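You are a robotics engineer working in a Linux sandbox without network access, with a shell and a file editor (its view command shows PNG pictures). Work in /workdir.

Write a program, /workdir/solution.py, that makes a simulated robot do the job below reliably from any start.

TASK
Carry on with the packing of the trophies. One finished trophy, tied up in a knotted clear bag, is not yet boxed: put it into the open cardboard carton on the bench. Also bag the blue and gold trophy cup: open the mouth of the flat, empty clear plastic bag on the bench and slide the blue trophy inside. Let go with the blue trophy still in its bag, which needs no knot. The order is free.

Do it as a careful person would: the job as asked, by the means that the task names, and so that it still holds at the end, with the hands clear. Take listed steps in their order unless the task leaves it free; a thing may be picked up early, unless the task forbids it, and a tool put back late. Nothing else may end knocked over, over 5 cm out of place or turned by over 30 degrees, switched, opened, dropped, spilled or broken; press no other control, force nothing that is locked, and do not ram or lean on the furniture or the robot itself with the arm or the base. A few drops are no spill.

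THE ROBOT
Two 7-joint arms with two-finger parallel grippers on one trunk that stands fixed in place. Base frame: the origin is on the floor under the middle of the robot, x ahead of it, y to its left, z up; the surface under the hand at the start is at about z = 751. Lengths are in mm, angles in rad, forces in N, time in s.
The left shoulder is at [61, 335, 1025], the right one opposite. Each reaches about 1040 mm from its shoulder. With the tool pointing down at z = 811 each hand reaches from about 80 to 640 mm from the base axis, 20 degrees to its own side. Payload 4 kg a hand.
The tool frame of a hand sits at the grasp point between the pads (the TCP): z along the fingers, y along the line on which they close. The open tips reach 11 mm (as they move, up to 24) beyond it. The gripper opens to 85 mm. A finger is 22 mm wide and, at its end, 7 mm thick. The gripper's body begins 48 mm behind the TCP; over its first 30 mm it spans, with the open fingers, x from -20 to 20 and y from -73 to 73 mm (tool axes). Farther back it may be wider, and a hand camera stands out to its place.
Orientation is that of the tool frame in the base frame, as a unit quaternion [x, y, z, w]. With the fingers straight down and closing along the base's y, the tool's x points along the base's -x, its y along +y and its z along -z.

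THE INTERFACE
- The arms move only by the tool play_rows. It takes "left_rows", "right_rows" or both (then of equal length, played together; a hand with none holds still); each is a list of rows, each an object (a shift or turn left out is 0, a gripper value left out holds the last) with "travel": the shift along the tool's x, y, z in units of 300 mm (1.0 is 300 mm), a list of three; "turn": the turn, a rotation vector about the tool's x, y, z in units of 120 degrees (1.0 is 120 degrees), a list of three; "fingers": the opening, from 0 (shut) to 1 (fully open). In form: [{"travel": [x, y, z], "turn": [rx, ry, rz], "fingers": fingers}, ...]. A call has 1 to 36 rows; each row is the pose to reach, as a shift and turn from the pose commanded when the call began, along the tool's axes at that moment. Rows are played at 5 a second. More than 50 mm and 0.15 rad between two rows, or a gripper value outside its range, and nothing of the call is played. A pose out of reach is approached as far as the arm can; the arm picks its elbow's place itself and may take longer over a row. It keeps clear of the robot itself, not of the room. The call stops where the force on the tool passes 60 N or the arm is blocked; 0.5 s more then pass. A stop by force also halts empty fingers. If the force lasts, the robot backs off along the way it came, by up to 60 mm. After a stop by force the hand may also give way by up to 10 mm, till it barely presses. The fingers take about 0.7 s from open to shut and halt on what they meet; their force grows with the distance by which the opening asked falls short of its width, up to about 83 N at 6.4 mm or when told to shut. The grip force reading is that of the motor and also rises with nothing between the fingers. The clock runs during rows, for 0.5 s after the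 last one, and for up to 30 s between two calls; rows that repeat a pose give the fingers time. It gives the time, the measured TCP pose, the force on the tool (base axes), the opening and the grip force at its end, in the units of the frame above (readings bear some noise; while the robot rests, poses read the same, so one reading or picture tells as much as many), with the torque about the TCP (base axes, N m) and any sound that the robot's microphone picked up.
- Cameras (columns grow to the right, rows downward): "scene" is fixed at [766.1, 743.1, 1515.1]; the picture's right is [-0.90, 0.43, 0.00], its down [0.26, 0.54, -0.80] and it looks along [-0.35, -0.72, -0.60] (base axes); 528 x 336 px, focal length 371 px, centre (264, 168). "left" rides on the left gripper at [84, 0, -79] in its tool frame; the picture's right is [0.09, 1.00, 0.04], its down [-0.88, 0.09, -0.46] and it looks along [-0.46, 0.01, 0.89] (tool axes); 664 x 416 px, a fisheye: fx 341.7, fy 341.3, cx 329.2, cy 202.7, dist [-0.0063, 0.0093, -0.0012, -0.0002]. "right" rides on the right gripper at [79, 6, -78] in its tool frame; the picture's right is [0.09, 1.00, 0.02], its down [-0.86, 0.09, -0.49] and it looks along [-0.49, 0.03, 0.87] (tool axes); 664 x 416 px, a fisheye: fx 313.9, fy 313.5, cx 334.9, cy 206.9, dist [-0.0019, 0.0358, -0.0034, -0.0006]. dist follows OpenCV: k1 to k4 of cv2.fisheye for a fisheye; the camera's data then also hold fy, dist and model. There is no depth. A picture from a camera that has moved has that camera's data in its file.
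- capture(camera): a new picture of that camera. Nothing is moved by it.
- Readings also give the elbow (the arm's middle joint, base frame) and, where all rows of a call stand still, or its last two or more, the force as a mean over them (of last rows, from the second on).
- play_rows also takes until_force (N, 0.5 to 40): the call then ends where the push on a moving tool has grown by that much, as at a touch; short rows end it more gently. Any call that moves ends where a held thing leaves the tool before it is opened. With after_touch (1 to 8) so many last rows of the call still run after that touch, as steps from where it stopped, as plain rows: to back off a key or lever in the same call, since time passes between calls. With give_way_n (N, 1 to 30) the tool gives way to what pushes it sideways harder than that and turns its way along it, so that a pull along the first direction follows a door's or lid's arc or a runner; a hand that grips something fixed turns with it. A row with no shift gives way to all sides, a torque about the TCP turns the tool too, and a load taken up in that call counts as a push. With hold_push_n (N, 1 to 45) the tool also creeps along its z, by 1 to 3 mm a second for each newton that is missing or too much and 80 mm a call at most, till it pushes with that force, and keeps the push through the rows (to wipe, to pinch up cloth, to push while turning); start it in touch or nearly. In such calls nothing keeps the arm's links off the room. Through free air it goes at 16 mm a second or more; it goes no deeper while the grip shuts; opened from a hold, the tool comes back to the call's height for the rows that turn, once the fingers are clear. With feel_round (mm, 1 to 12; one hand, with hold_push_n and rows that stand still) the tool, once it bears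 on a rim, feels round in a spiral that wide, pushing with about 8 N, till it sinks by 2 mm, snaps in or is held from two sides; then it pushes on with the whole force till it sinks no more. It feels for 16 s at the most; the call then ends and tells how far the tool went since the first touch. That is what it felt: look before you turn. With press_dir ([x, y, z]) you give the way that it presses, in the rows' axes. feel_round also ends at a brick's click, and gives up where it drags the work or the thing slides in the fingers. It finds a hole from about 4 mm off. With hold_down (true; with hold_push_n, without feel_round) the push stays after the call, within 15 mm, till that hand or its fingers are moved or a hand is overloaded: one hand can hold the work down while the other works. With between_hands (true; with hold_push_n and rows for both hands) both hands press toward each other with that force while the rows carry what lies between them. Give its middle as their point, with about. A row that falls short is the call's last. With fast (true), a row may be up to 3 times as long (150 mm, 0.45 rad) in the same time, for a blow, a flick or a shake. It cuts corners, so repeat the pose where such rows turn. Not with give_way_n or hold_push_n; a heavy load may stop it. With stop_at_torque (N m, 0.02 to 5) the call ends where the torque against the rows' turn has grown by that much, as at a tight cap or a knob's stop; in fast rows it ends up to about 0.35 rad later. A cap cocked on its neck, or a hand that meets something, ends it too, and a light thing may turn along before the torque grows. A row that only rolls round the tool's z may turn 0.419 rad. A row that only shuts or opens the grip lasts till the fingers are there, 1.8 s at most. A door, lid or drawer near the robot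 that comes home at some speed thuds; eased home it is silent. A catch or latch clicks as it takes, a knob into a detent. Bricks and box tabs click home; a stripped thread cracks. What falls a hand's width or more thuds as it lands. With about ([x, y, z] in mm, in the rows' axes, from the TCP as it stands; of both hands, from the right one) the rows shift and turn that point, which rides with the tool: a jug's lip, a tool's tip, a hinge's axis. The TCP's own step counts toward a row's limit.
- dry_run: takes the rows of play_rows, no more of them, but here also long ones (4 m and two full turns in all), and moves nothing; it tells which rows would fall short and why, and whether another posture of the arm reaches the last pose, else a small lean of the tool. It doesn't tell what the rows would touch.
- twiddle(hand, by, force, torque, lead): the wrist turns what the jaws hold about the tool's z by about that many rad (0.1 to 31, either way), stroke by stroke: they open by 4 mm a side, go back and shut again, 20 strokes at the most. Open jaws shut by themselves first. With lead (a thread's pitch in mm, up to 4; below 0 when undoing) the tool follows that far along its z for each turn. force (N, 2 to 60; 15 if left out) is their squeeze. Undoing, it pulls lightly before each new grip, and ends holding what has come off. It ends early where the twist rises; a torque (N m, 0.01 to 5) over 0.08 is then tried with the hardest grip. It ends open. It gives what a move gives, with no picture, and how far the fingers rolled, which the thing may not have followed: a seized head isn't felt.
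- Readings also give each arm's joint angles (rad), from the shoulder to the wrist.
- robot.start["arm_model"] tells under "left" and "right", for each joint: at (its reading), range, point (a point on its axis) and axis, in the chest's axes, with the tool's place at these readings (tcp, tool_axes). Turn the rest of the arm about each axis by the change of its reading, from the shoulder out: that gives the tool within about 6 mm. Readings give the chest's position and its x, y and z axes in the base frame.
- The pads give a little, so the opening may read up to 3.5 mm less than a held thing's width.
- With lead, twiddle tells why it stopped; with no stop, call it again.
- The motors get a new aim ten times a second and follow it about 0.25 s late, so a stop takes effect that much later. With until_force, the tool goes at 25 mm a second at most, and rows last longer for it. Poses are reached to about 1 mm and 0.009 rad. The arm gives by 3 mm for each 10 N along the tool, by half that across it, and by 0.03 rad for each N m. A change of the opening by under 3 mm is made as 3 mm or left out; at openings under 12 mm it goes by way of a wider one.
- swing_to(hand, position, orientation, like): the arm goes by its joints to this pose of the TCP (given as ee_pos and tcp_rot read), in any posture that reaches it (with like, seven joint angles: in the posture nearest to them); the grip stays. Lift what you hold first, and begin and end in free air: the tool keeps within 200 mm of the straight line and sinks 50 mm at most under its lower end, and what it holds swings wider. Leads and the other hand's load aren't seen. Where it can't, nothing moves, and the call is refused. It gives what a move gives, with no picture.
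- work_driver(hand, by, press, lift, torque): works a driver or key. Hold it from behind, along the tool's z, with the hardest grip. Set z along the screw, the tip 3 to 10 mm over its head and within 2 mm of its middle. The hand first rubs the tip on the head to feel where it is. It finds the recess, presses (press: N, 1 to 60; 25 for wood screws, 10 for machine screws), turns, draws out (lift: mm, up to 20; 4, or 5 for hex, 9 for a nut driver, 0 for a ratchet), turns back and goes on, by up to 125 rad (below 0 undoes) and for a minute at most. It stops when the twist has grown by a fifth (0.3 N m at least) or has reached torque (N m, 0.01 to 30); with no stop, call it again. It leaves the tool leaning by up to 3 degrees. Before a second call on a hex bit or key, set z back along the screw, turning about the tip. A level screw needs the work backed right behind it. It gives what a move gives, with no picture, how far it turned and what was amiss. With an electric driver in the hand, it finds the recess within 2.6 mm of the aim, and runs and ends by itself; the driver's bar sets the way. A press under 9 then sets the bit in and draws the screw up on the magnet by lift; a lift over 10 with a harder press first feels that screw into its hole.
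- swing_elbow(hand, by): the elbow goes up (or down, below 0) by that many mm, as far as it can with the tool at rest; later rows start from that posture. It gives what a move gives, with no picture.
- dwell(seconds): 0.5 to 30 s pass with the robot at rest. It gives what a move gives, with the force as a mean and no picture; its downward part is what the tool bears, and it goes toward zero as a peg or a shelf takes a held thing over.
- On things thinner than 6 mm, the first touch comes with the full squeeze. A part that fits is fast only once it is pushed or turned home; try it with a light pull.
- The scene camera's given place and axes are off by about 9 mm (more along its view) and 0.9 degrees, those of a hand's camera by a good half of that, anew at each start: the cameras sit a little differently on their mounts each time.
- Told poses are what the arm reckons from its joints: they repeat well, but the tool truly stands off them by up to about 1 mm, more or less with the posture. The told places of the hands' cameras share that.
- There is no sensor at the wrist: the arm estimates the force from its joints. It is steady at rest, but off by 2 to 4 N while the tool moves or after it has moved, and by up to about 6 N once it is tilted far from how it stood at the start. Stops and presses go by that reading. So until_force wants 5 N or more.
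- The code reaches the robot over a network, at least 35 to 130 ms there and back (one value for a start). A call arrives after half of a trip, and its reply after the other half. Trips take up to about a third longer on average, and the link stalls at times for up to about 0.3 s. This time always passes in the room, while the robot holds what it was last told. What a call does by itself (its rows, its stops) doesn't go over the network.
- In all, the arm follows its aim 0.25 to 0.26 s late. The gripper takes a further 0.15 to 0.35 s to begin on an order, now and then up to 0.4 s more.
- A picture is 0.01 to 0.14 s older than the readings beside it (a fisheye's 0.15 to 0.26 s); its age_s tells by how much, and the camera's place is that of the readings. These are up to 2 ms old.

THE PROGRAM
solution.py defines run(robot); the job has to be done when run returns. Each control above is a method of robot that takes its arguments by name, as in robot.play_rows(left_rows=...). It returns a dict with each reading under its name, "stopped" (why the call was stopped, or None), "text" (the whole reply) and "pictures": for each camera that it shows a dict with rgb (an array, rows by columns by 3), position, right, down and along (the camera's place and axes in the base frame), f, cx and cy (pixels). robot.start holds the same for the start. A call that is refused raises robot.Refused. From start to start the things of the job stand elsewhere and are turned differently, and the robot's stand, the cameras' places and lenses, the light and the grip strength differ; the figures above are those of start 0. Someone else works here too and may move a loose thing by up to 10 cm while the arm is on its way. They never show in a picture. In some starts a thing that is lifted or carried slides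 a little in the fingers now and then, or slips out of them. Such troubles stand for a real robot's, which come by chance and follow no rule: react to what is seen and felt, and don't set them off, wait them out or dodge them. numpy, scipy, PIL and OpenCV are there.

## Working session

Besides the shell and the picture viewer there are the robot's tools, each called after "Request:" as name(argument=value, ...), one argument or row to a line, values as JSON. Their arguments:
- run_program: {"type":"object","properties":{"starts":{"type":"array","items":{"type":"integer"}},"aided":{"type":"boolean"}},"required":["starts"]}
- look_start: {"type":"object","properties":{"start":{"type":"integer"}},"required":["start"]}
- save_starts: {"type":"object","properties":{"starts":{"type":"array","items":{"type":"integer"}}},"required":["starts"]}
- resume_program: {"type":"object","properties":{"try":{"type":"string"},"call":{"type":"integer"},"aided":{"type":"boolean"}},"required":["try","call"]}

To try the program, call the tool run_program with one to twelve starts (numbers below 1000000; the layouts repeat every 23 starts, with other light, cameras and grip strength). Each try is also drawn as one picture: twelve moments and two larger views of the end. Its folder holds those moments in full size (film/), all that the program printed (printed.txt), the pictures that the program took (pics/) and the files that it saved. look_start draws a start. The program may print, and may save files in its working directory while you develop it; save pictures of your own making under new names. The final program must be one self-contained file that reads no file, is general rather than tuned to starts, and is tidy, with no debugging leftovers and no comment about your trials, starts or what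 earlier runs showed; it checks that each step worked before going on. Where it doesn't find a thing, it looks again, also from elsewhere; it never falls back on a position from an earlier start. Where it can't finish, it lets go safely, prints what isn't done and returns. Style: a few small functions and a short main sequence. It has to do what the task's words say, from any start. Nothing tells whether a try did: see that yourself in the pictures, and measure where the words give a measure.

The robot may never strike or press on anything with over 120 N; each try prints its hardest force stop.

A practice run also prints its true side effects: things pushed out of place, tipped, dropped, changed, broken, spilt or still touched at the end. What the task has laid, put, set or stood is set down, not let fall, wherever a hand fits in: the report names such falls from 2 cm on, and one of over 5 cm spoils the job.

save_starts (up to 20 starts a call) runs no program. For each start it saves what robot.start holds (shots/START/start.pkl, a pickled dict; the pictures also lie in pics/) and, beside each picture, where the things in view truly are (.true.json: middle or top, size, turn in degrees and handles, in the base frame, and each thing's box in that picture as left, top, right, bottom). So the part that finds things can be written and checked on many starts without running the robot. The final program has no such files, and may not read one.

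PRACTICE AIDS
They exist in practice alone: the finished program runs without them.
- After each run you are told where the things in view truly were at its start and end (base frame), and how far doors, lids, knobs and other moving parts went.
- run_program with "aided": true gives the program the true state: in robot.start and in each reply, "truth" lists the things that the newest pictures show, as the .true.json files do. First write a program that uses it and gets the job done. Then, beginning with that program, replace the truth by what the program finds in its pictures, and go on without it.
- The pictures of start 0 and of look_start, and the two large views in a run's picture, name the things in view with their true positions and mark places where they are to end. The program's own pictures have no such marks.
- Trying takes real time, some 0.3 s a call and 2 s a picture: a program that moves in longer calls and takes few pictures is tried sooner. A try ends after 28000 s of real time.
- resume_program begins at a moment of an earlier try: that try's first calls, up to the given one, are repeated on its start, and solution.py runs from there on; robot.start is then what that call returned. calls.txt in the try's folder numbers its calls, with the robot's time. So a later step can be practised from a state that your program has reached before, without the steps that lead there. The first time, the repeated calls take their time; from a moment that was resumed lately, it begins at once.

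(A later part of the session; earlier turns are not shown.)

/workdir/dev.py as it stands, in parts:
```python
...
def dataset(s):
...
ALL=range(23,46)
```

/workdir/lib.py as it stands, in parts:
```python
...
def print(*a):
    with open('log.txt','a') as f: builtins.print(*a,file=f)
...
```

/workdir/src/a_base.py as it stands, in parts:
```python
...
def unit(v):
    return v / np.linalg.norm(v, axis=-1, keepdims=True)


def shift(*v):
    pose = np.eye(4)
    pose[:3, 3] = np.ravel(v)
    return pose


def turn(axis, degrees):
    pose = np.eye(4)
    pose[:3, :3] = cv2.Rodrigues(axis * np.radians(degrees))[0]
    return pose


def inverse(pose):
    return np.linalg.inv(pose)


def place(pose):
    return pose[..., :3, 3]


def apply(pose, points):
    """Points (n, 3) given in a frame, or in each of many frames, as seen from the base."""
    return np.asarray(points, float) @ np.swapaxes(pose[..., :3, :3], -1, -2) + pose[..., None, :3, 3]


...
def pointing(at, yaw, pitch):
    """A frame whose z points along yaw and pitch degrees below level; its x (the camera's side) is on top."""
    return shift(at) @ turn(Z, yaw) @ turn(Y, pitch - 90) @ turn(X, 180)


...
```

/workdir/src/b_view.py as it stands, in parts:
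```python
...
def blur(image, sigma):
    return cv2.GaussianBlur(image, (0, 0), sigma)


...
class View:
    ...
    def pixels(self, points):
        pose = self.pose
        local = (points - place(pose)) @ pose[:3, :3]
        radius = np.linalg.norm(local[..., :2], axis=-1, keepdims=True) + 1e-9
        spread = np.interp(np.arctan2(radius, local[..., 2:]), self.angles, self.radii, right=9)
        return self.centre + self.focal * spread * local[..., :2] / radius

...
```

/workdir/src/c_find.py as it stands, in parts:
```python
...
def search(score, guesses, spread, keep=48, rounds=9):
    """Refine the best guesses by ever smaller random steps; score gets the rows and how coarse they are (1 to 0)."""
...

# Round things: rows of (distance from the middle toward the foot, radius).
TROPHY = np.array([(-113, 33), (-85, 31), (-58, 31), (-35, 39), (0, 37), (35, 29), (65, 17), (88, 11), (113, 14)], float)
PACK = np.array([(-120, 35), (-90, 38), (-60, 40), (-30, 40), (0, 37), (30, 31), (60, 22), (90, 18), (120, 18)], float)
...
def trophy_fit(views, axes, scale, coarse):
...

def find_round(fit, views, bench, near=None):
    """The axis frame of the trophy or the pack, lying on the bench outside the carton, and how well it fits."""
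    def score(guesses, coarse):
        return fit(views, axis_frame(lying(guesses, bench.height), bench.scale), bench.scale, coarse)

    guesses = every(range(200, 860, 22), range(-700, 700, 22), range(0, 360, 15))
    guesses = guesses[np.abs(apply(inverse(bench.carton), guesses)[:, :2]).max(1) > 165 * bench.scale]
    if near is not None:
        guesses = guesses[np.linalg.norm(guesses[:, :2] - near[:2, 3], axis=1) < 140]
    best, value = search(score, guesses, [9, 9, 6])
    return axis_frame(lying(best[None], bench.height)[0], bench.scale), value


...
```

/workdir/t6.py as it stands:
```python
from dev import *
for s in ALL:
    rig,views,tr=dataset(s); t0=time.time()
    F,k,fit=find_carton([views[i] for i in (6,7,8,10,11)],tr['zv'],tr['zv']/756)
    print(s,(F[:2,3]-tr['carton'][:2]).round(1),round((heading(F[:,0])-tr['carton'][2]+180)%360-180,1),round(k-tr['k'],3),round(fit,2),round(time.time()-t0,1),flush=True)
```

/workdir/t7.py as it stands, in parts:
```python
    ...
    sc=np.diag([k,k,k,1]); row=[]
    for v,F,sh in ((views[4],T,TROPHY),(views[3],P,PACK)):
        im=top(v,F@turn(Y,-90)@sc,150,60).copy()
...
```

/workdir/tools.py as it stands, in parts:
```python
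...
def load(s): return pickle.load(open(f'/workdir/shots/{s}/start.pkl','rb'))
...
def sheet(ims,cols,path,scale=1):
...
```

View /workdir/v/s.png

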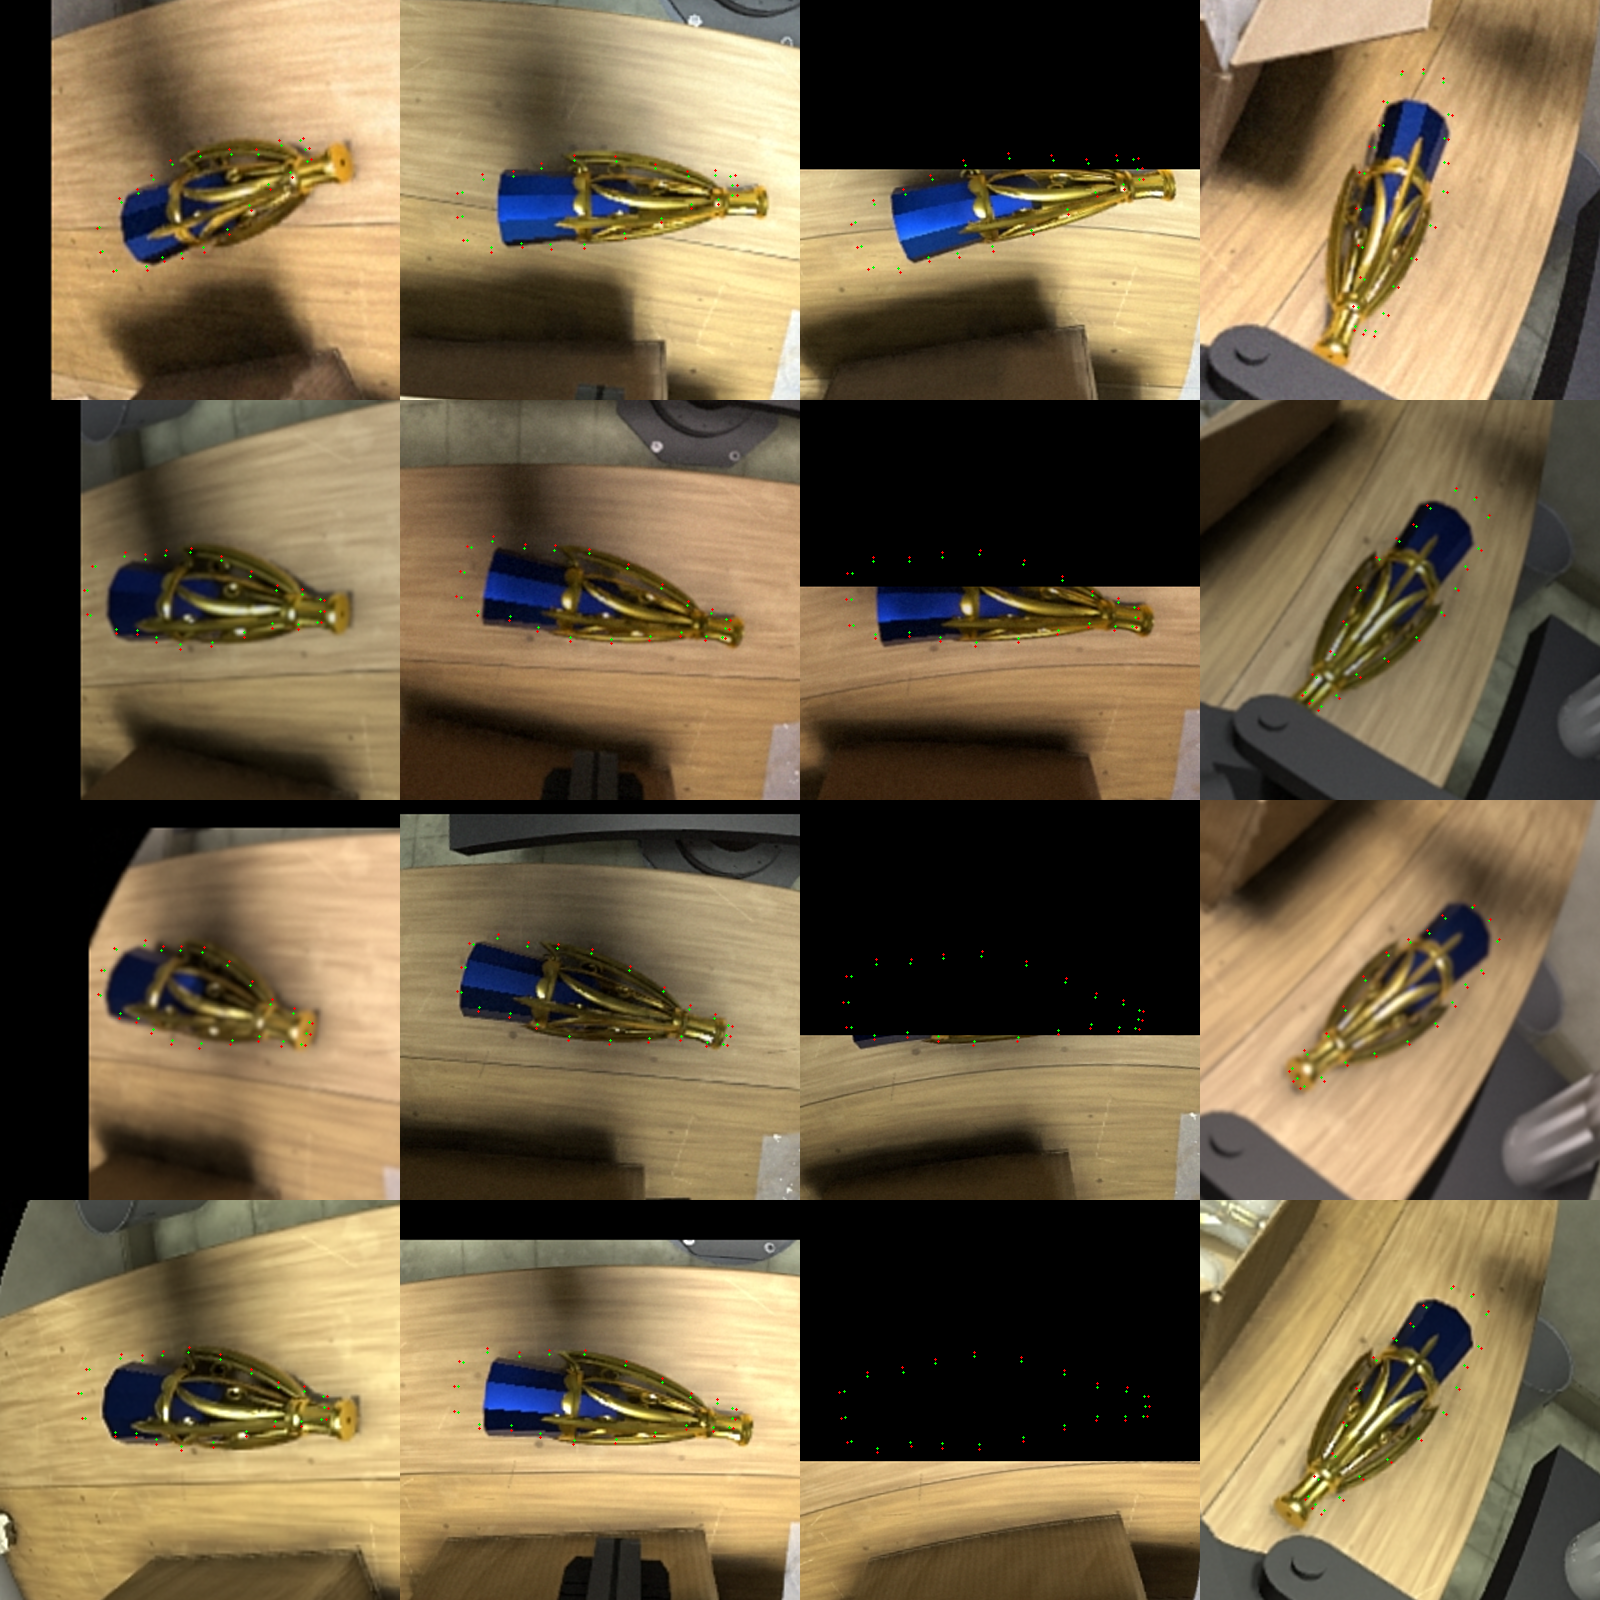

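```bash
cd /workdir && cat > t8b.py <<'EOF'
from dev import *
found=pickle.load(open('v/found.pkl','rb'))
ims=[]
for s in (23,25,28,31):
    rig,views,tr=dataset(s); k=tr['k']; T=found[s][0]
    vs=[views[i] for i in (3,4,7)]
    for coarse in (1,.5,.2,.05):
        best=[]
        for a in range(-10,45,5):
            A=np.array([T@shift(0,y,a)@turn(X,d) for y in range(-12,13,2) for d in range(-8,9,1)])
            best.append(trophy_fit(vs,A,k,coarse).max())
        print(s,coarse,np.array(best))
    for v in vs:
        c=v.pixels(place(T)[None])[0]; 
        r=int(170*k*v.focal[0]/np.linalg.norm(place(T)-place(v.pose)))
        S=130/r
        M=np.array([[S,0,130-S*c[0]],[0,S,130-S*c[1]]])
        ims.append(cv2.warpAffine(np.uint8(255*np.dstack([v.gold,v.gold,v.blue])),M,(260,260),flags=cv2.INTER_CUBIC))
sheet(ims,6,'v/s.png')
EOF
python t8b.py
```

```text
23 1 [0.46 0.49 0.52 0.54 0.55 0.56 0.57 0.57 0.56 0.53 0.49]
23 0.5 [0.42 0.46 0.49 0.51 0.5  0.49 0.49 0.52 0.54 0.51 0.47]
23 0.2 [0.36 0.41 0.46 0.45 0.45 0.44 0.4  0.42 0.46 0.43 0.4 ]
23 0.05 [0.33 0.38 0.44 0.42 0.42 0.41 0.35 0.35 0.38 0.37 0.34]
25 1 [0.51 0.52 0.53 0.55 0.56 0.56 0.55 0.52 0.49 0.45 0.41]
25 0.5 [0.47 0.48 0.49 0.49 0.49 0.5  0.51 0.49 0.45 0.41 0.37]
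25 0.2 [0.45 0.45 0.46 0.45 0.43 0.43 0.44 0.41 0.37 0.34 0.3 ]
25 0.05 [0.43 0.43 0.42 0.41 0.38 0.38 0.37 0.36 0.32 0.3  0.25]
28 1 [0.52 0.52 0.51 0.49 0.45 0.41 0.37 0.33 0.28 0.22 0.17]
28 0.5 [0.45 0.48 0.5  0.47 0.42 0.37 0.33 0.3  0.24 0.17 0.12]
28 0.2 [0.37 0.41 0.44 0.41 0.36 0.29 0.27 0.25 0.2  0.14 0.1 ]
28 0.05 [0.33 0.37 0.38 0.34 0.29 0.24 0.22 0.21 0.17 0.11 0.08]
31 1 [0.49 0.51 0.52 0.53 0.53 0.54 0.54 0.53 0.5  0.45 0.41]
31 0.5 [0.45 0.47 0.47 0.47 0.46 0.47 0.49 0.5  0.47 0.42 0.37]
31 0.2 [0.43 0.44 0.44 0.44 0.41 0.4  0.42 0.44 0.41 0.36 0.31]
31 0.05 [0.42 0.43 0.44 0.42 0.39 0.36 0.37 0.39 0.35 0.32 0.26]
```

View /workdir/v/s.png

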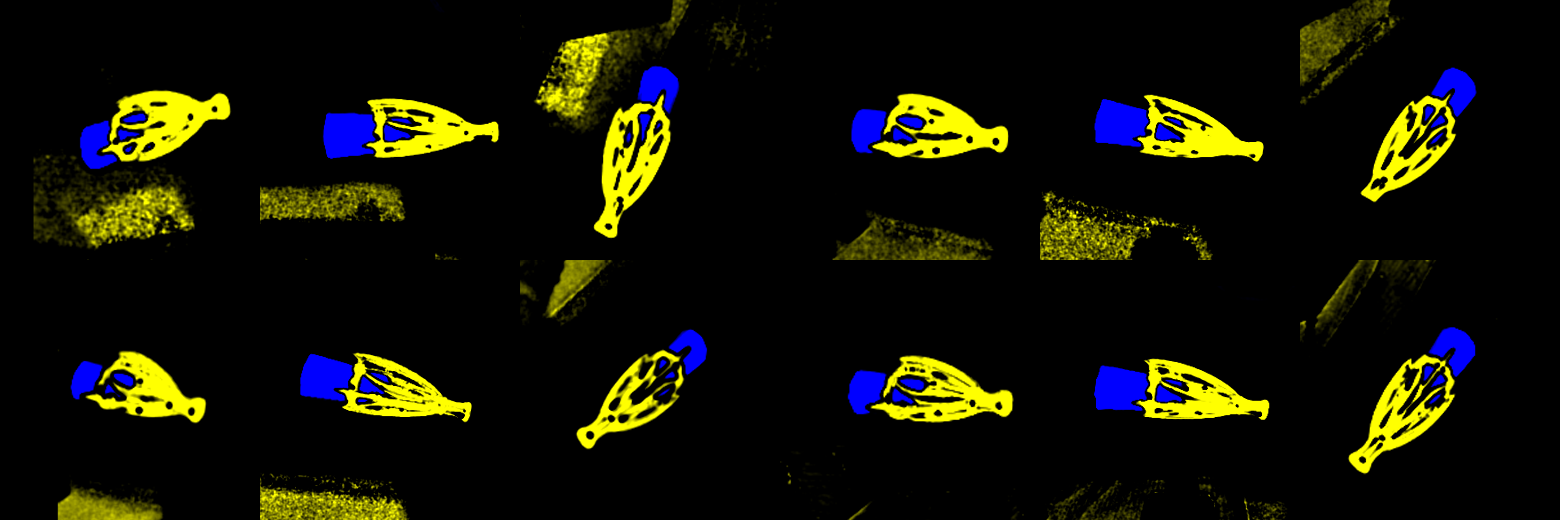

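```bash
cd /workdir && cat > t9.py <<'EOF'
from dev import *
found=pickle.load(open('v/found.pkl','rb'))
def outline(view, axes, shape, grow):
    """shape (..., n, 2) first row is the free end"""
    along=axes[:,None,:3,2]; radii=shape[...,1:]
    middles=place(axes)[:,None]+shape[...,:1]*along
    sight=unit(middles-place(view.pose)); side=unit(np.cross(along,sight))
    outward=along*np.sign(shape[...,:1,:1])
    away=np.cross(side,along)   # across the axis, away from camera
    bulge=away*np.sign((sight*outward).sum(2,keepdims=True))*-1
    flanks=[(middles+s*(radii+grow)*side)[:,1:] for s in(-1,1)]
    end=[(middles+radii*(p*side+np.sqrt(1-p*p)*bulge)+grow*outward)[:,:1] for p in np.linspace(-.75,.75,6)]
    return np.concatenate(flanks+end,1)
def contrast(view,image,axes,shape,m):
    return np.nan_to_num(view.at(image,outline(view,axes,shape,-m))-view.at(image,outline(view,axes,shape,m))).mean(1)
if __name__=='__main__':
  ims=[];R=[]
  for s in ALL:
    rig,views,tr=dataset(s); k=tr['k']; T=found[s][0].copy(); T[:2,3]=tr['trophy'][:2]
    vs=[views[i] for i in (3,4,6,7)]
    def model(g):
        A=np.tile(np.eye(4),(len(g),1,1)); A[:,:3,3]=g[:,:3]; A[:,:3,:3]=Rotation.from_rotvec(np.radians(np.c_[g[:,3:5],0*g[:,0]])).as_matrix()
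        o=np.ones(len(g))
        cup=np.stack([np.stack([a*o,g[:,5]+(a+113)/50*g[:,6]],1) for a in (-113,-106,-95,-84,-73)],1)*k
        foot=np.stack([np.stack([g[:,7]-a,g[:,8+(a>5)]],1) for a in (0,3,14,20)],1)*k
        return T@A,cup,foot
    def score(g,c):
        A,cup,foot=model(g); t=0
        for v in vs: t+=contrast(v,blur(v.blue,1+3*c),A,cup,2+8*c)+.6*contrast(v,blur(v.gold,1+3*c),A,foot,2+6*c)
        return t/len(vs)
    g=np.array([[0,0,0,0,0,33,-2,113,14,10.]])
    for it in range(3): g,f=search(score,np.repeat(g.reshape(1,-1),8,0),np.array([3,3,3,2,2,1,.7,2,1,1])/(1+it),keep=8,rounds=7)
    A,cup,foot=model(g[None]); F=A[0]
    rim=apply(F,[[0,0,-113*k]])[0]; ft=apply(F,[[0,0,g[7]*k]])[0]
    r=np.r_[apply(inverse(F),[tr['trophy']])[0]/k,(rim[2]-tr['zt'])/k,(ft[2]-tr['zt'])/k,g[5:],f]; R.append(r); print(s,r,flush=True)
    if s%3==0:
      for v in (vs[0],vs[1],vs[3]):
        c=v.pixels(place(F)[None])[0]; S=130/(140*k*v.focal[0]/np.linalg.norm(place(T)-place(v.pose)))
        M=np.array([[S,0,130-S*c[0]],[0,S,130-S*c[1]]]); im=cv2.warpAffine(v.rgb,M,(260,260),flags=cv2.INTER_CUBIC)
        for sh in(cup,foot):
            for p in v.pixels(outline(v,A,sh,0)[0]): cv2.circle(im,tuple(np.int32(M@[*p,1])),1,(255,0,0),-1)
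        ims.append(im)
  print(np.mean(R,0),np.std(R,0))
  sheet(ims,6,'v/s.png')
EOF
python t9.py
```

```text
23 [  5.81   1.58   1.61  37.87  14.7   29.29  -3.02 114.62  13.05  10.25   1.01]
24 [  6.61   1.31   0.15  36.85  13.5   28.52  -3.87 113.75  14.05  11.39   1.  ]
25 [  6.79   0.02   0.81  37.01  13.65  28.24  -2.98 114.08  13.91  11.2    0.95]
26 [  4.8    0.45  -0.33  38.32  15.01  28.07  -1.82 112.59  14.42  10.39   0.77]
27 [  6.12   1.56  -1.54  37.66  13.91  28.42  -1.84 113.29  12.85  11.41   0.94]
28 [  4.82   0.86   0.14  39.61  14.45  27.85  -2.86 113.76  13.11  10.78   0.7 ]
29 [  5.67   0.34  -1.51  37.28  14.23  27.68  -2.13 113.04  12.7   10.88   0.89]
30 [  2.61   1.53  -1.79  44.69  13.4   27.28  -1.46 111.35  13.84  10.67   0.69]
31 [  5.12   1.3   -0.22  40.25  14.98  27.11  -1.42 113.35  13.8   10.5    0.64]
32 [  7.74   1.01   0.81  35.97  13.41  27.98  -2.97 113.45  14.67   9.59   0.75]
33 [  5.1    0.95  -0.07  38.97  16.2   28.15  -3.06 112.78  13.3   10.73   0.98]
34 [  5.64   1.19  -1.02  37.07  15.39  29.07  -3.99 113.31  12.08  10.24   0.73]
35 [  5.16  -0.03  -1.18  40.62  12.71  27.43  -3.83 111.94  12.55  10.65   0.65]
36 [  6.43   0.3    0.33  37.09  15.23  28.02  -2.45 113.68  11.8   10.8    0.73]
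37 [  6.96   0.8    0.34  35.95  12.62  27.61  -1.27 114.67  13.41  10.62   0.64]
38 [  3.93   1.73  -1.74  42.7   13.07  28.35  -2.72 112.27  13.82  10.07   0.73]
39 [  6.48   0.87  -0.74  38.71  12.05  29.09  -2.17 113.82  13.53  11.8    0.75]
40 [  8.41   0.48   0.75  34.68  10.82  26.81  -1.89 114.44  14.18  11.43   0.65]
41 [  2.64   1.26   0.39  44.93  14.49  27.54  -1.81 113.83  14.43  12.     0.57]
42 [  7.66   0.67   1.01  36.91  13.31  28.45  -3.05 113.65  13.42  10.52   0.85]
43 [  6.99  -0.58   0.41  36.45  13.15  27.52  -2.56 114.54  12.61  10.49   0.69]
44 [  5.19   0.16   1.46  37.6   15.51  27.81  -1.71 115.04  13.31  11.26   0.96]
45 [  7.34   1.32  -0.17  37.29  13.37  28.1   -3.28 113.32  13.48   9.48   0.71]
[  5.83   0.83  -0.09  38.46  13.88  28.02  -2.53 113.5   13.41  10.75   0.78] [1.46 0.59 0.98 2.59 1.22 0.61 0.79 0.88 0.73 0.62 0.13]
```

View /workdir/v/s.png

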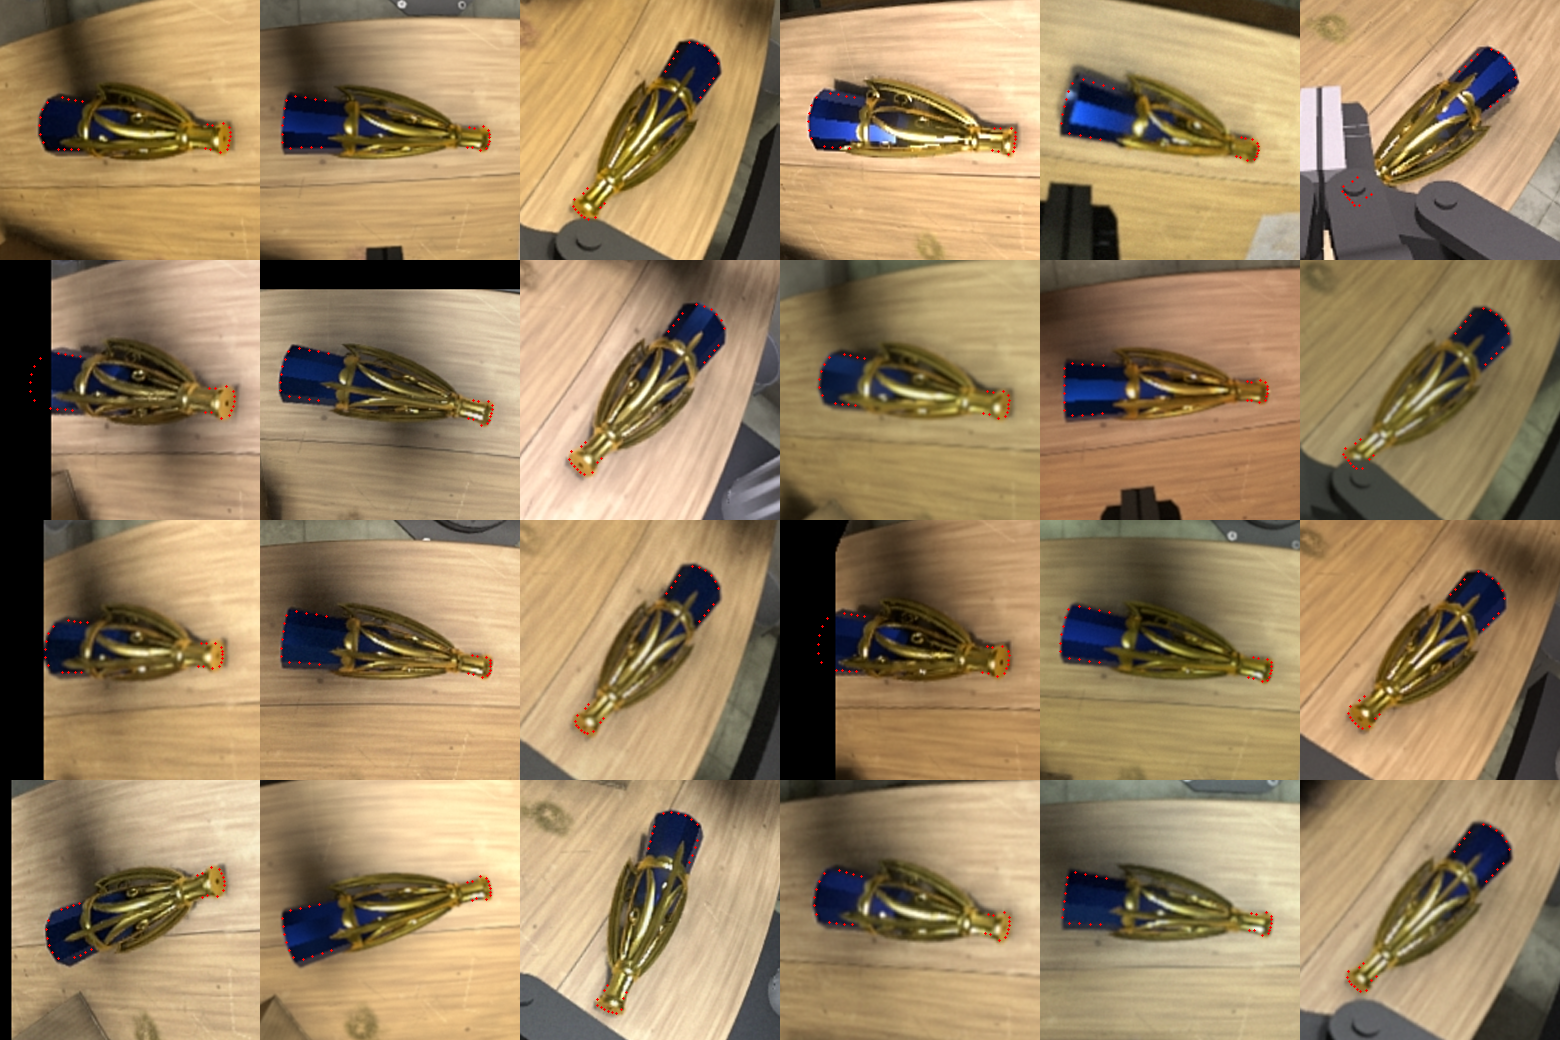

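```bash
cd /workdir && cat > t10.py <<'EOF'
from t9 import *
ims=[];R=[]
AL=np.array([-110,-85,-60,-35,-10,15,40,65,90,110.])
for s in ALL[::2]:
    rig,views,tr=dataset(s); k=tr['k']; T=found[s][1].copy()
    vs=[views[i] for i in (3,5,9)]
    def model(g):
        A=np.tile(np.eye(4),(len(g),1,1)); A[:,:3,3]=g[:,:3]; A[:,:3,:3]=Rotation.from_rotvec(np.radians(np.c_[g[:,3:5],0*g[:,0]])).as_matrix()
        o=np.ones(len(g))
        cup=np.stack([np.stack([-g[:,5],g[:,6]],1)]+[np.stack([AL[i]*o,g[:,6+i]],1) for i in range(5)],1)*k
        foot=np.stack([np.stack([g[:,5],g[:,15]],1)]+[np.stack([AL[i]*o,g[:,6+i]],1) for i in range(5,10)],1)*k
        return T@A,cup,foot
    def score(g,c):
        A,cup,foot=model(g); t=0
        for v in vs:
            im=blur(v.greenness,1+3*c); m=4+8*c
            for sh in (cup,foot): t+=np.nan_to_num(np.tanh((v.at(im,outline(v,A,sh,-m))-v.at(im,outline(v,A,sh,m)))/.1)).mean(1)/2
        return t/len(vs)
    g=np.array([[-4,0,-5,0,0,122,35,37,40,40,38,34,28,22,18,18.]])
    for it in range(5): g,f=search(score,np.repeat(g.reshape(1,-1),8,0),np.array([3,3,3,2,2,2]+[1.5]*10)/(1+it/2),keep=8,rounds=7)
    A,cup,foot=model(g[None]); F=A[0]
    rim=apply(F,[[0,0,-113*k]])[0]; ft=apply(F,[[0,0,113*k]])[0]
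    r=np.r_[apply(inverse(F),[tr['pack']])[0]/k,(rim[2]-tr['zt'])/k,(ft[2]-tr['zt'])/k,g[5:],f]; R.append(r); print(s,r.round(1),flush=True)
    if s%3:
      for v in vs:
        c=v.pixels(place(F)[None])[0]; S=130/(150*k*v.focal[0]/np.linalg.norm(place(T)-place(v.pose)))
        M=np.array([[S,0,130-S*c[0]],[0,S,130-S*c[1]]]); im=cv2.warpAffine(v.rgb,M,(260,260),flags=cv2.INTER_CUBIC)
        for sh in(cup,foot):
            for p in v.pixels(outline(v,A,sh,0)[0]): cv2.circle(im,tuple(np.int32(M@[*p,1])),1,(255,0,0),-1)
        ims.append(im)
print(np.median(R,0),np.std(R,0))
print([t for t in truth_of(23) if 'pack' in t['name']])
sheet(ims,6,'v/s.png')
EOF
python t10.py
```

```text
23 [  7.1  -6.   -3.5  19.1  14.5 117.8  33.6  39.5  40.7  40.8  34.2  31.3  27.2  24.5  18.8  18.7   0.4]
25 [  5.4  -6.5  -4.4  28.8   5.9 120.   32.   39.4  40.5  40.7  37.2  35.6  29.3  24.4  19.1  15.2   0.5]
27 [  0.6  -7.2  -1.7  29.3  15.  115.5  32.3  39.4  40.3  38.9  37.3  33.5  27.1  24.7  20.1  16.2   0.5]
29 [  8.8  -6.   -1.4  25.5   3.6 119.4  32.9  38.7  40.3  40.8  36.7  35.   29.   24.2  18.7  19.2   0.6]
31 [  9.4  -6.6  -3.5  25.4   3.  121.4  33.   38.3  41.3  41.3  37.8  35.7  27.8  24.4  20.5  16.4   0.5]
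33 [  4.   -7.2  -3.3  25.5  13.9 119.2  33.1  39.2  39.4  40.5  37.3  35.2  28.2  24.4  19.9  17.3   0.7]
35 [ 10.   -5.9  -1.6  11.   16.3 122.1  31.8  36.6  39.4  41.7  34.3  33.3  28.6  23.3  20.   15.5   0.4]
37 [  5.8  -5.8  -3.5  23.2  11.3 119.6  34.4  37.8  40.7  41.   38.7  36.3  25.8  25.1  18.2  12.7   0.5]
39 [  4.3  -7.   -1.4  24.   12.8 117.7  31.6  37.9  39.1  41.1  37.4  34.2  28.5  25.9  21.3  18.8   0.5]
41 [  2.4  -7.4 -10.   27.   13.4 114.6  31.2  35.3  39.   39.1  27.6  33.3  25.3  24.3  18.9  16.3   0.4]
43 [  9.7  -6.   -2.7  19.    7.  119.2  34.1  39.8  41.9  41.4  36.1  33.7  26.8  24.1  19.4  17.3   0.4]
45 [  6.2  -6.7  -2.7  20.3  14.2 122.3  31.7  36.8  39.7  41.6  38.4  33.5  29.5  23.5  18.7  15.6   0.5]
[  5.99  -6.53  -3.03  24.73  13.14 119.32  32.59  38.52  40.3   40.93  37.25  33.93  28.03  24.39  19.25  16.32   0.52] [2.88 0.57 2.22 4.93 4.52 2.29 1.   1.33 0.86 0.87 2.89 1.34 1.29 0.65 0.88 1.75 0.08]
[{'name': 'knotted trophy pack', 'centre': [364.0, 293.0, 775.0], 'size': [87.0, 88.0, 247.0], 'yaw': -1.0, 'tilt': 85, 'foot_top_z': [705.0, 845.0], 'box': [319, 209, 404, 286]}, {'name': 'packing carton', 'centre': [704.0, -302.0, 822.0], 'size': [293.0, 283.0, 142.0], 'yaw': -83.0, 'tilt': 0, 'foot_top_z': [751.0, 893.0], 'box': [61, 105, 187, 235]}, {'name': 'packing carton near flap', 'centre': [512.0, -327.0, 944.0], 'handles': [[465.0, -333.0, 983.0]], 'moves': 'turns', 'axis': [0.13, -0.99, 0.0], 'pivot': [565.0, -320.0, 899.0], 'now': 140.3, 'shut_open': [0.0, 140.0], 'box': [106, 61, 201, 152]}, {'name': 'packing carton left flap', 'centre': [680.0, -119.0, 953.0], 'handles': [[676.0, -84.0, 1002.0]], 'moves': 'turns', 'axis': [-0.99, -0.13, 0.0], 'pivot': [685.0, -159.0, 895.0], 'now': 125.1, 'shut_open': [0.0, 125.0], 'box':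 [111, 140, 193, 210]}, {'name': 'packing carton right flap', 'centre': [724.0, -462.0, 963.0], 'handles': [[726.0, -477.0, 1022.0]], 'moves': 'turns', 'axis': [0.99, 0.13, 0.0], 'pivot': [722.0, -445.0, 895.0], 'now': 104.0, 'shut_open': [0.0, 110.0], 'box': [30, 63, 106, 139]}]
```

View /workdir/v/s.png

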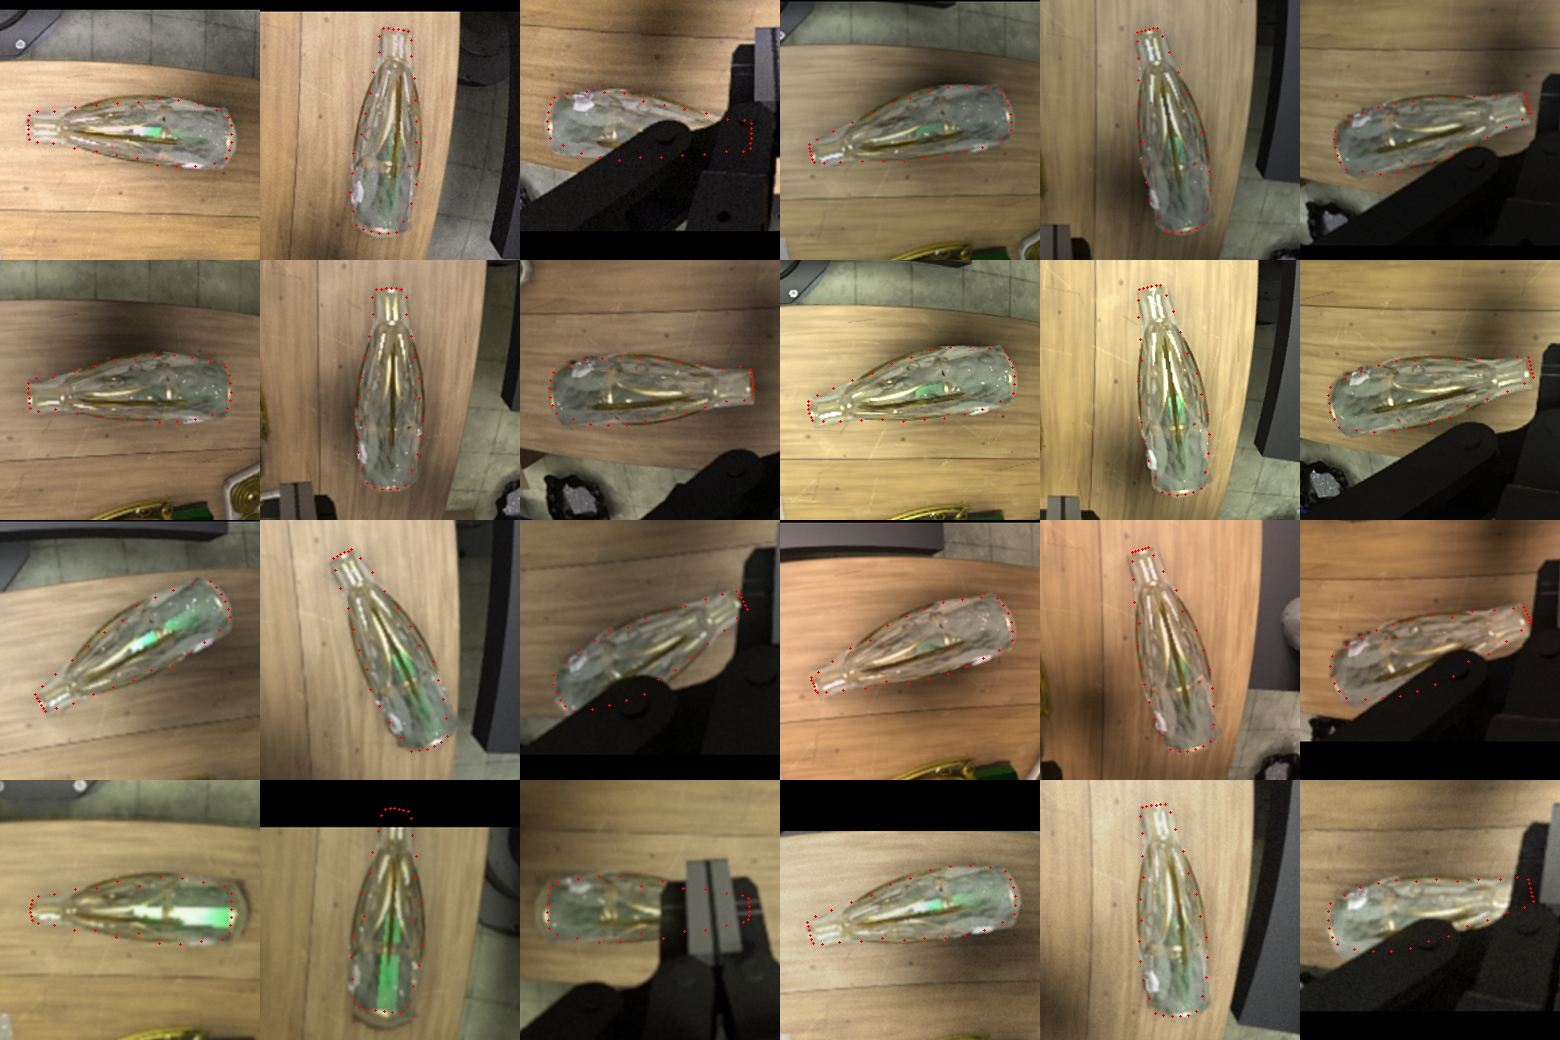

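```bash
cd /workdir && python - <<'EOF'
s=open('src/c_find.py').read()
a=s.index('# Round things'); b=s.index('def find_round')
new='''# The ends of round things, from the tip inward: rows of (distance from the middle toward the foot, radius).
TROPHY_CUP = np.array([(-113, 28), (-106, 27.7), (-95, 27), (-84, 26.5), (-73, 26)])
TROPHY_FOOT = np.array([(113.5, 13.5), (110, 13.5), (100, 11), (93, 11)])
PACK_TOP = np.array([(-119, 33), (-110, 33), (-85, 38.5), (-60, 40), (-35, 41), (-10, 37)])
PACK_FOOT = np.array([(119, 16.5), (110, 16.5), (90, 19), (65, 24.5), (40, 28), (15, 34)])


def axis_frame(frame, scale):
    """For a round thing that lies at a bench frame: the frame at its middle whose z runs toward its foot."""
    return frame @ pointing(26 * scale * Z, 0, 6)


def outline(view, axes, shape, grow):
    """For many poses of a round thing: points on the outline of one of its ends, pushed outward by grow."""
    along, radii = axes[:, None, :3, 2], shape[:, 1:]
    middles, outward = place(axes)[:, None] + shape[:, :1] * along, np.sign(shape[0, 0]) * along
    sight = unit(middles - place(view.pose))
    side = unit(np.cross(along, sight))
    bulge = np.cross(along, side) * np.sign((sight * outward).sum(2, keepdims=True))
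    flanks = [(middles + sign * (radii + grow) * side)[:, 1:] for sign in (-1, 1)]
    tip = [(middles + radii * (part * side + np.sqrt(1 - part ** 2) * bulge) + grow * outward)[:, :1]
           for part in np.linspace(-.75, .75, 6)]
    return np.concatenate(flanks + tip, 1)


def contrast(view, image, axes, shape, margin):
    """By how much a map is higher just inside an outline than just outside it."""
    inner, outer = (view.at(image, outline(view, axes, shape, grow)) for grow in (-margin, margin))
    return np.nan_to_num(inner - outer)


def along_axis(view, image, axes, first, last):
    return np.nan_to_num(view.at(image, apply(axes, np.linspace(first, last, 8)[:, None] * Z))).mean(1)


def trophy_fit(views, axes, scale, coarse):
    total = 0
    for view in views:
        blue, gold = (blur(image, 1 + 4 * coarse) for image in (view.blue, view.gold))
        total += contrast(view, blue, axes, TROPHY_CUP * scale, 2.5 + 12 * coarse).mean(1) * .6
        total += contrast(view, gold, axes, TROPHY_FOOT * scale, 2.5 + 8 * coarse).mean(1) * .25
        total += along_axis(view, gold - .3, axes, 0, 110 * scale) * (.1 + .3 * coarse)
    return total / len(views)


def pack_fit(views, axes, scale, coarse):
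    total = 0
    for view in views:
        film, bare = (blur(image, 1 + 4 * coarse) for image in (view.greenness, view.blue + view.gold))
        for shape in (PACK_TOP, PACK_FOOT):
            total += np.tanh(contrast(view, film, axes, shape * scale, 4 + 12 * coarse) / .07).mean(1) / 2
        total -= along_axis(view, bare - .2, axes, -110 * scale, 110 * scale).clip(0)
    return total / len(views)


'''
open('src/c_find.py','w').write(s[:a]+new+s[b:])
s=open('t7.py').read().replace("(views[4],T,TROPHY),(views[3],P,PACK)","(views[4],T,np.r_[TROPHY_CUP,TROPHY_FOOT]),(views[3],P,np.r_[PACK_TOP,PACK_FOOT])")
open('t7.py','w').write(s)
EOF
python t7.py; python t6.py
```

```text
23 tro [4.9 1.2 1.1] 95 0.6 pack [-4.  -6.7 -6.7] -95 0.5 bag [ 5.3 -3.3  1.5] -0.8 0.72 1.5 1.8 0.3
24 tro [ 5.5  1.4 -0.1] 80 0.57 pack [-4.1 -5.1 -7.2] -84 0.59 bag [ 5.8 -4.3  1.9] -0.8 0.62 1.5 1.8 0.3
25 tro [5.3 0.6 0.3] 81 0.58 pack [-4.3 -8.5 -6.3] -74 0.58 bag [ 4.7 -4.9  2.1] -0.6 0.64 1.5 1.8 0.3
26 tro [ 4.9  0.3 -0.2] 76 0.55 pack [-3.9 -4.9 -6.3] -96 0.66 bag [ 4.2 -3.6  1.9] -0.8 0.64 1.5 1.8 0.3
27 tro [ 6.3  1.3 -1.3] 75 0.57 pack [-2.7 -7.8  0.9] -95 0.59 bag [ 4.4 -6.4  2.4] 0.2 0.37 1.6 1.9 0.3
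28 tro [5.7 1.3 0.4] 73 0.56 pack [-2.9 -6.2 -2.4] -79 0.39 bag [ 5.8 -4.4  2. ] -0.7 0.65 1.5 1.8 0.3
29 tro [ 4.9  0.3 -1.6] 79 0.57 pack [-3.6 -6.2 -5.3] -88 0.64 bag [ 4.8 -4.8  2. ] -0.7 0.58 1.6 1.9 0.3
30 tro [5.4 1.3 0.5] 77 0.59 pack [-4.1 -6.2 -5.1] -71 0.47 bag [ 6.5 -4.1  1.8] -0.9 0.63 1.5 1.8 0.3
31 tro [ 6.  1. -0.] 82 0.56 pack [-3.5 -6.  -5.8] -74 0.58 bag [ 6.  -3.6  2.3] -0.8 0.61 1.5 1.8 0.3
32 tro [ 4.4  1.6 -0.3] 98 0.5 pack [-4.3 -6.1 -5.9] -95 0.58 bag [ 5.9 -2.4  0.8] -1.1 0.69 1.5 1.8 0.3
33 tro [ 4.3  1.3 -0.2] 82 0.55 pack [-5.2 -7.2 -6.2] -74 0.73 bag [ 5.7 -3.5  0.7] -0.7 0.63 1.6 1.9 0.3
34 tro [ 4.9  1.1 -0.9] 82 0.57 pack [-3.9 -5.9 -5.6] -87 0.59 bag [ 5.5 -4.6  2.2] -0.8 0.65 1.6 2.1 0.4
35 tro [ 5.4 -0.2 -0.1] 88 0.54 pack [-3.6 -6.9 -6.9] -61 0.48 bag [ 4.4 -3.9  1.3] -1.2 0.63 1.7 2.2 0.4
36 tro [5.5 1.1 0.5] 81 0.58 pack [-4.3 -6.6 -4.4] -66 0.46 bag [ 4.3 -4.4  0.9] -0.6 0.69 1.8 2.1 0.4
37 tro [ 5.9  1.1 -0.6] 82 0.54 pack [-2.6 -6.7 -4.7] -71 0.57 bag [ 1.7 -4.8  2.3] -1.4 0.64 1.8 2.2 0.3
38 tro [ 6.5  1.1 -0.5] 75 0.56 pack [-2.9 -8.1 -4.8] -72 0.45 bag [ 6.  -4.9  3.2] -1.0 0.62 1.6 1.9 0.3
39 tro [ 5.9  1.3 -0.7] 75 0.61 pack [-3.7 -9.  -5.2] -92 0.53 bag [ 7.3 -3.   1.6] -0.4 0.63 1.5 1.9 0.3
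40 tro [ 4.9  0.9 -0.6] 76 0.53 pack [-3.4 -5.2 -2.9] -90 0.54 bag [ 4.  -4.7  1.6] -1.4 0.73 1.5 1.9 0.3
41 tro [4.3 1.2 0.3] 94 0.48 pack [ 21.6 284.4 252.3] -84 0.42 bag [ 5.  -3.7  0.2] -1.7 0.61 1.5 1.8 0.3
42 tro [6.6 0.6 0.8] 98 0.55 pack [-2.9 -6.8 -5.6] -77 0.58 bag [ 4.7 -4.1  2.9] -0.9 0.6 1.5 1.9 0.3
43 tro [ 4.4 -0.4 -0.7] 86 0.55 pack [-4.9 -5.6 -4.4] -74 0.49 bag [ 0.7 -5.1  0.4] -1.1 0.62 1.6 2.1 0.4
44 tro [3.8 0.3 0.1] 101 0.55 pack [-5.8 -7.7 -6.6] -69 0.57 bag [ 4.9 -3.5  0.5] -0.8 0.63 1.8 2.3 0.4
45 tro [ 6.   1.3 -0.6] 75 0.53 pack [-3.5 -7.1 -3.6] -75 0.59 bag [ 6.2 -4.5  1.7] -0.7 0.72 1.8 2.2 0.4
23 [ 2.7 -0.8] 0.0 0.001 0.38 2.9
24 [-0.  -1.4] 0.2 -0.003 0.46 2.8
25 [ 1.1 -1.4] 0.1 0.003 0.42 2.8
26 [1.6 1.4] -0.2 0.002 0.37 2.8
27 [ 1.6 -0.2] 0.2 0.003 0.38 2.6
28 [-1.1 -0.9] 0.4 -0.002 0.42 2.7
29 [1.5 3. ] 0.5 -0.003 0.43 2.7
30 [ 0.2 -2.9] 0.2 -0.001 0.36 2.7
31 [-0.1 -1.6] -0.4 0.002 0.39 2.7
32 [ 0.2 -0.3] 0.3 -0.002 0.45 2.7
33 [ 2.8 -1.6] 0.1 0.007 0.38 2.7
34 [-1.3 -1.2] 0.7 -0.007 0.42 2.7
35 [ 0.9 -1.6] -0.1 0.002 0.48 2.7
36 [ 1.7 -0.2] 0.9 0.005 0.43 3.0
37 [ 2.1 -0.9] 0.2 0.006 0.43 3.0
38 [-1.6  0.1] -0.3 0.004 0.4 3.0
39 [-1.2 -0.2] 0.0 0.001 0.38 3.1
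40 [0.9 1.1] -0.3 -0.005 0.45 3.0
41 [-0.8  0.5] -0.4 -0.002 0.43 2.9
42 [ 1.  -0.9] 0.2 -0.001 0.39 2.9
43 [ 2.8 -1. ] 0.4 0.002 0.4 2.9
44 [ 0.2 -0.7] 0.1 -0.0 0.41 2.8
45 [3.1 0.1] -0.6 -0.003 0.41 2.8
```

```bash
cd /workdir && cat > t11.py <<'EOF'
from dev import *
found=pickle.load(open('v/found.pkl','rb'))
ims=[]
for s in (41,28):
    rig,views,tr=dataset(s); k=tr['k']; T=found[s][1]
    for i in (3,5,9):
        v=views[i]; im=v.rgb.copy()
        for sh in(PACK_TOP,PACK_FOOT):
            for p in v.pixels(outline(v,T[None],sh*k,0)[0]): cv2.circle(im,tuple(np.int32(p)),1,(255,0,0),-1)
        ims+=[im,np.uint8(np.clip(128+400*v.greenness,0,255)),np.uint8(np.clip(128+300*v.blueness,0,255))]
sheet(ims,3,'v/s.png',.75)
EOF
python t11.py
```

```text
(no output)
```

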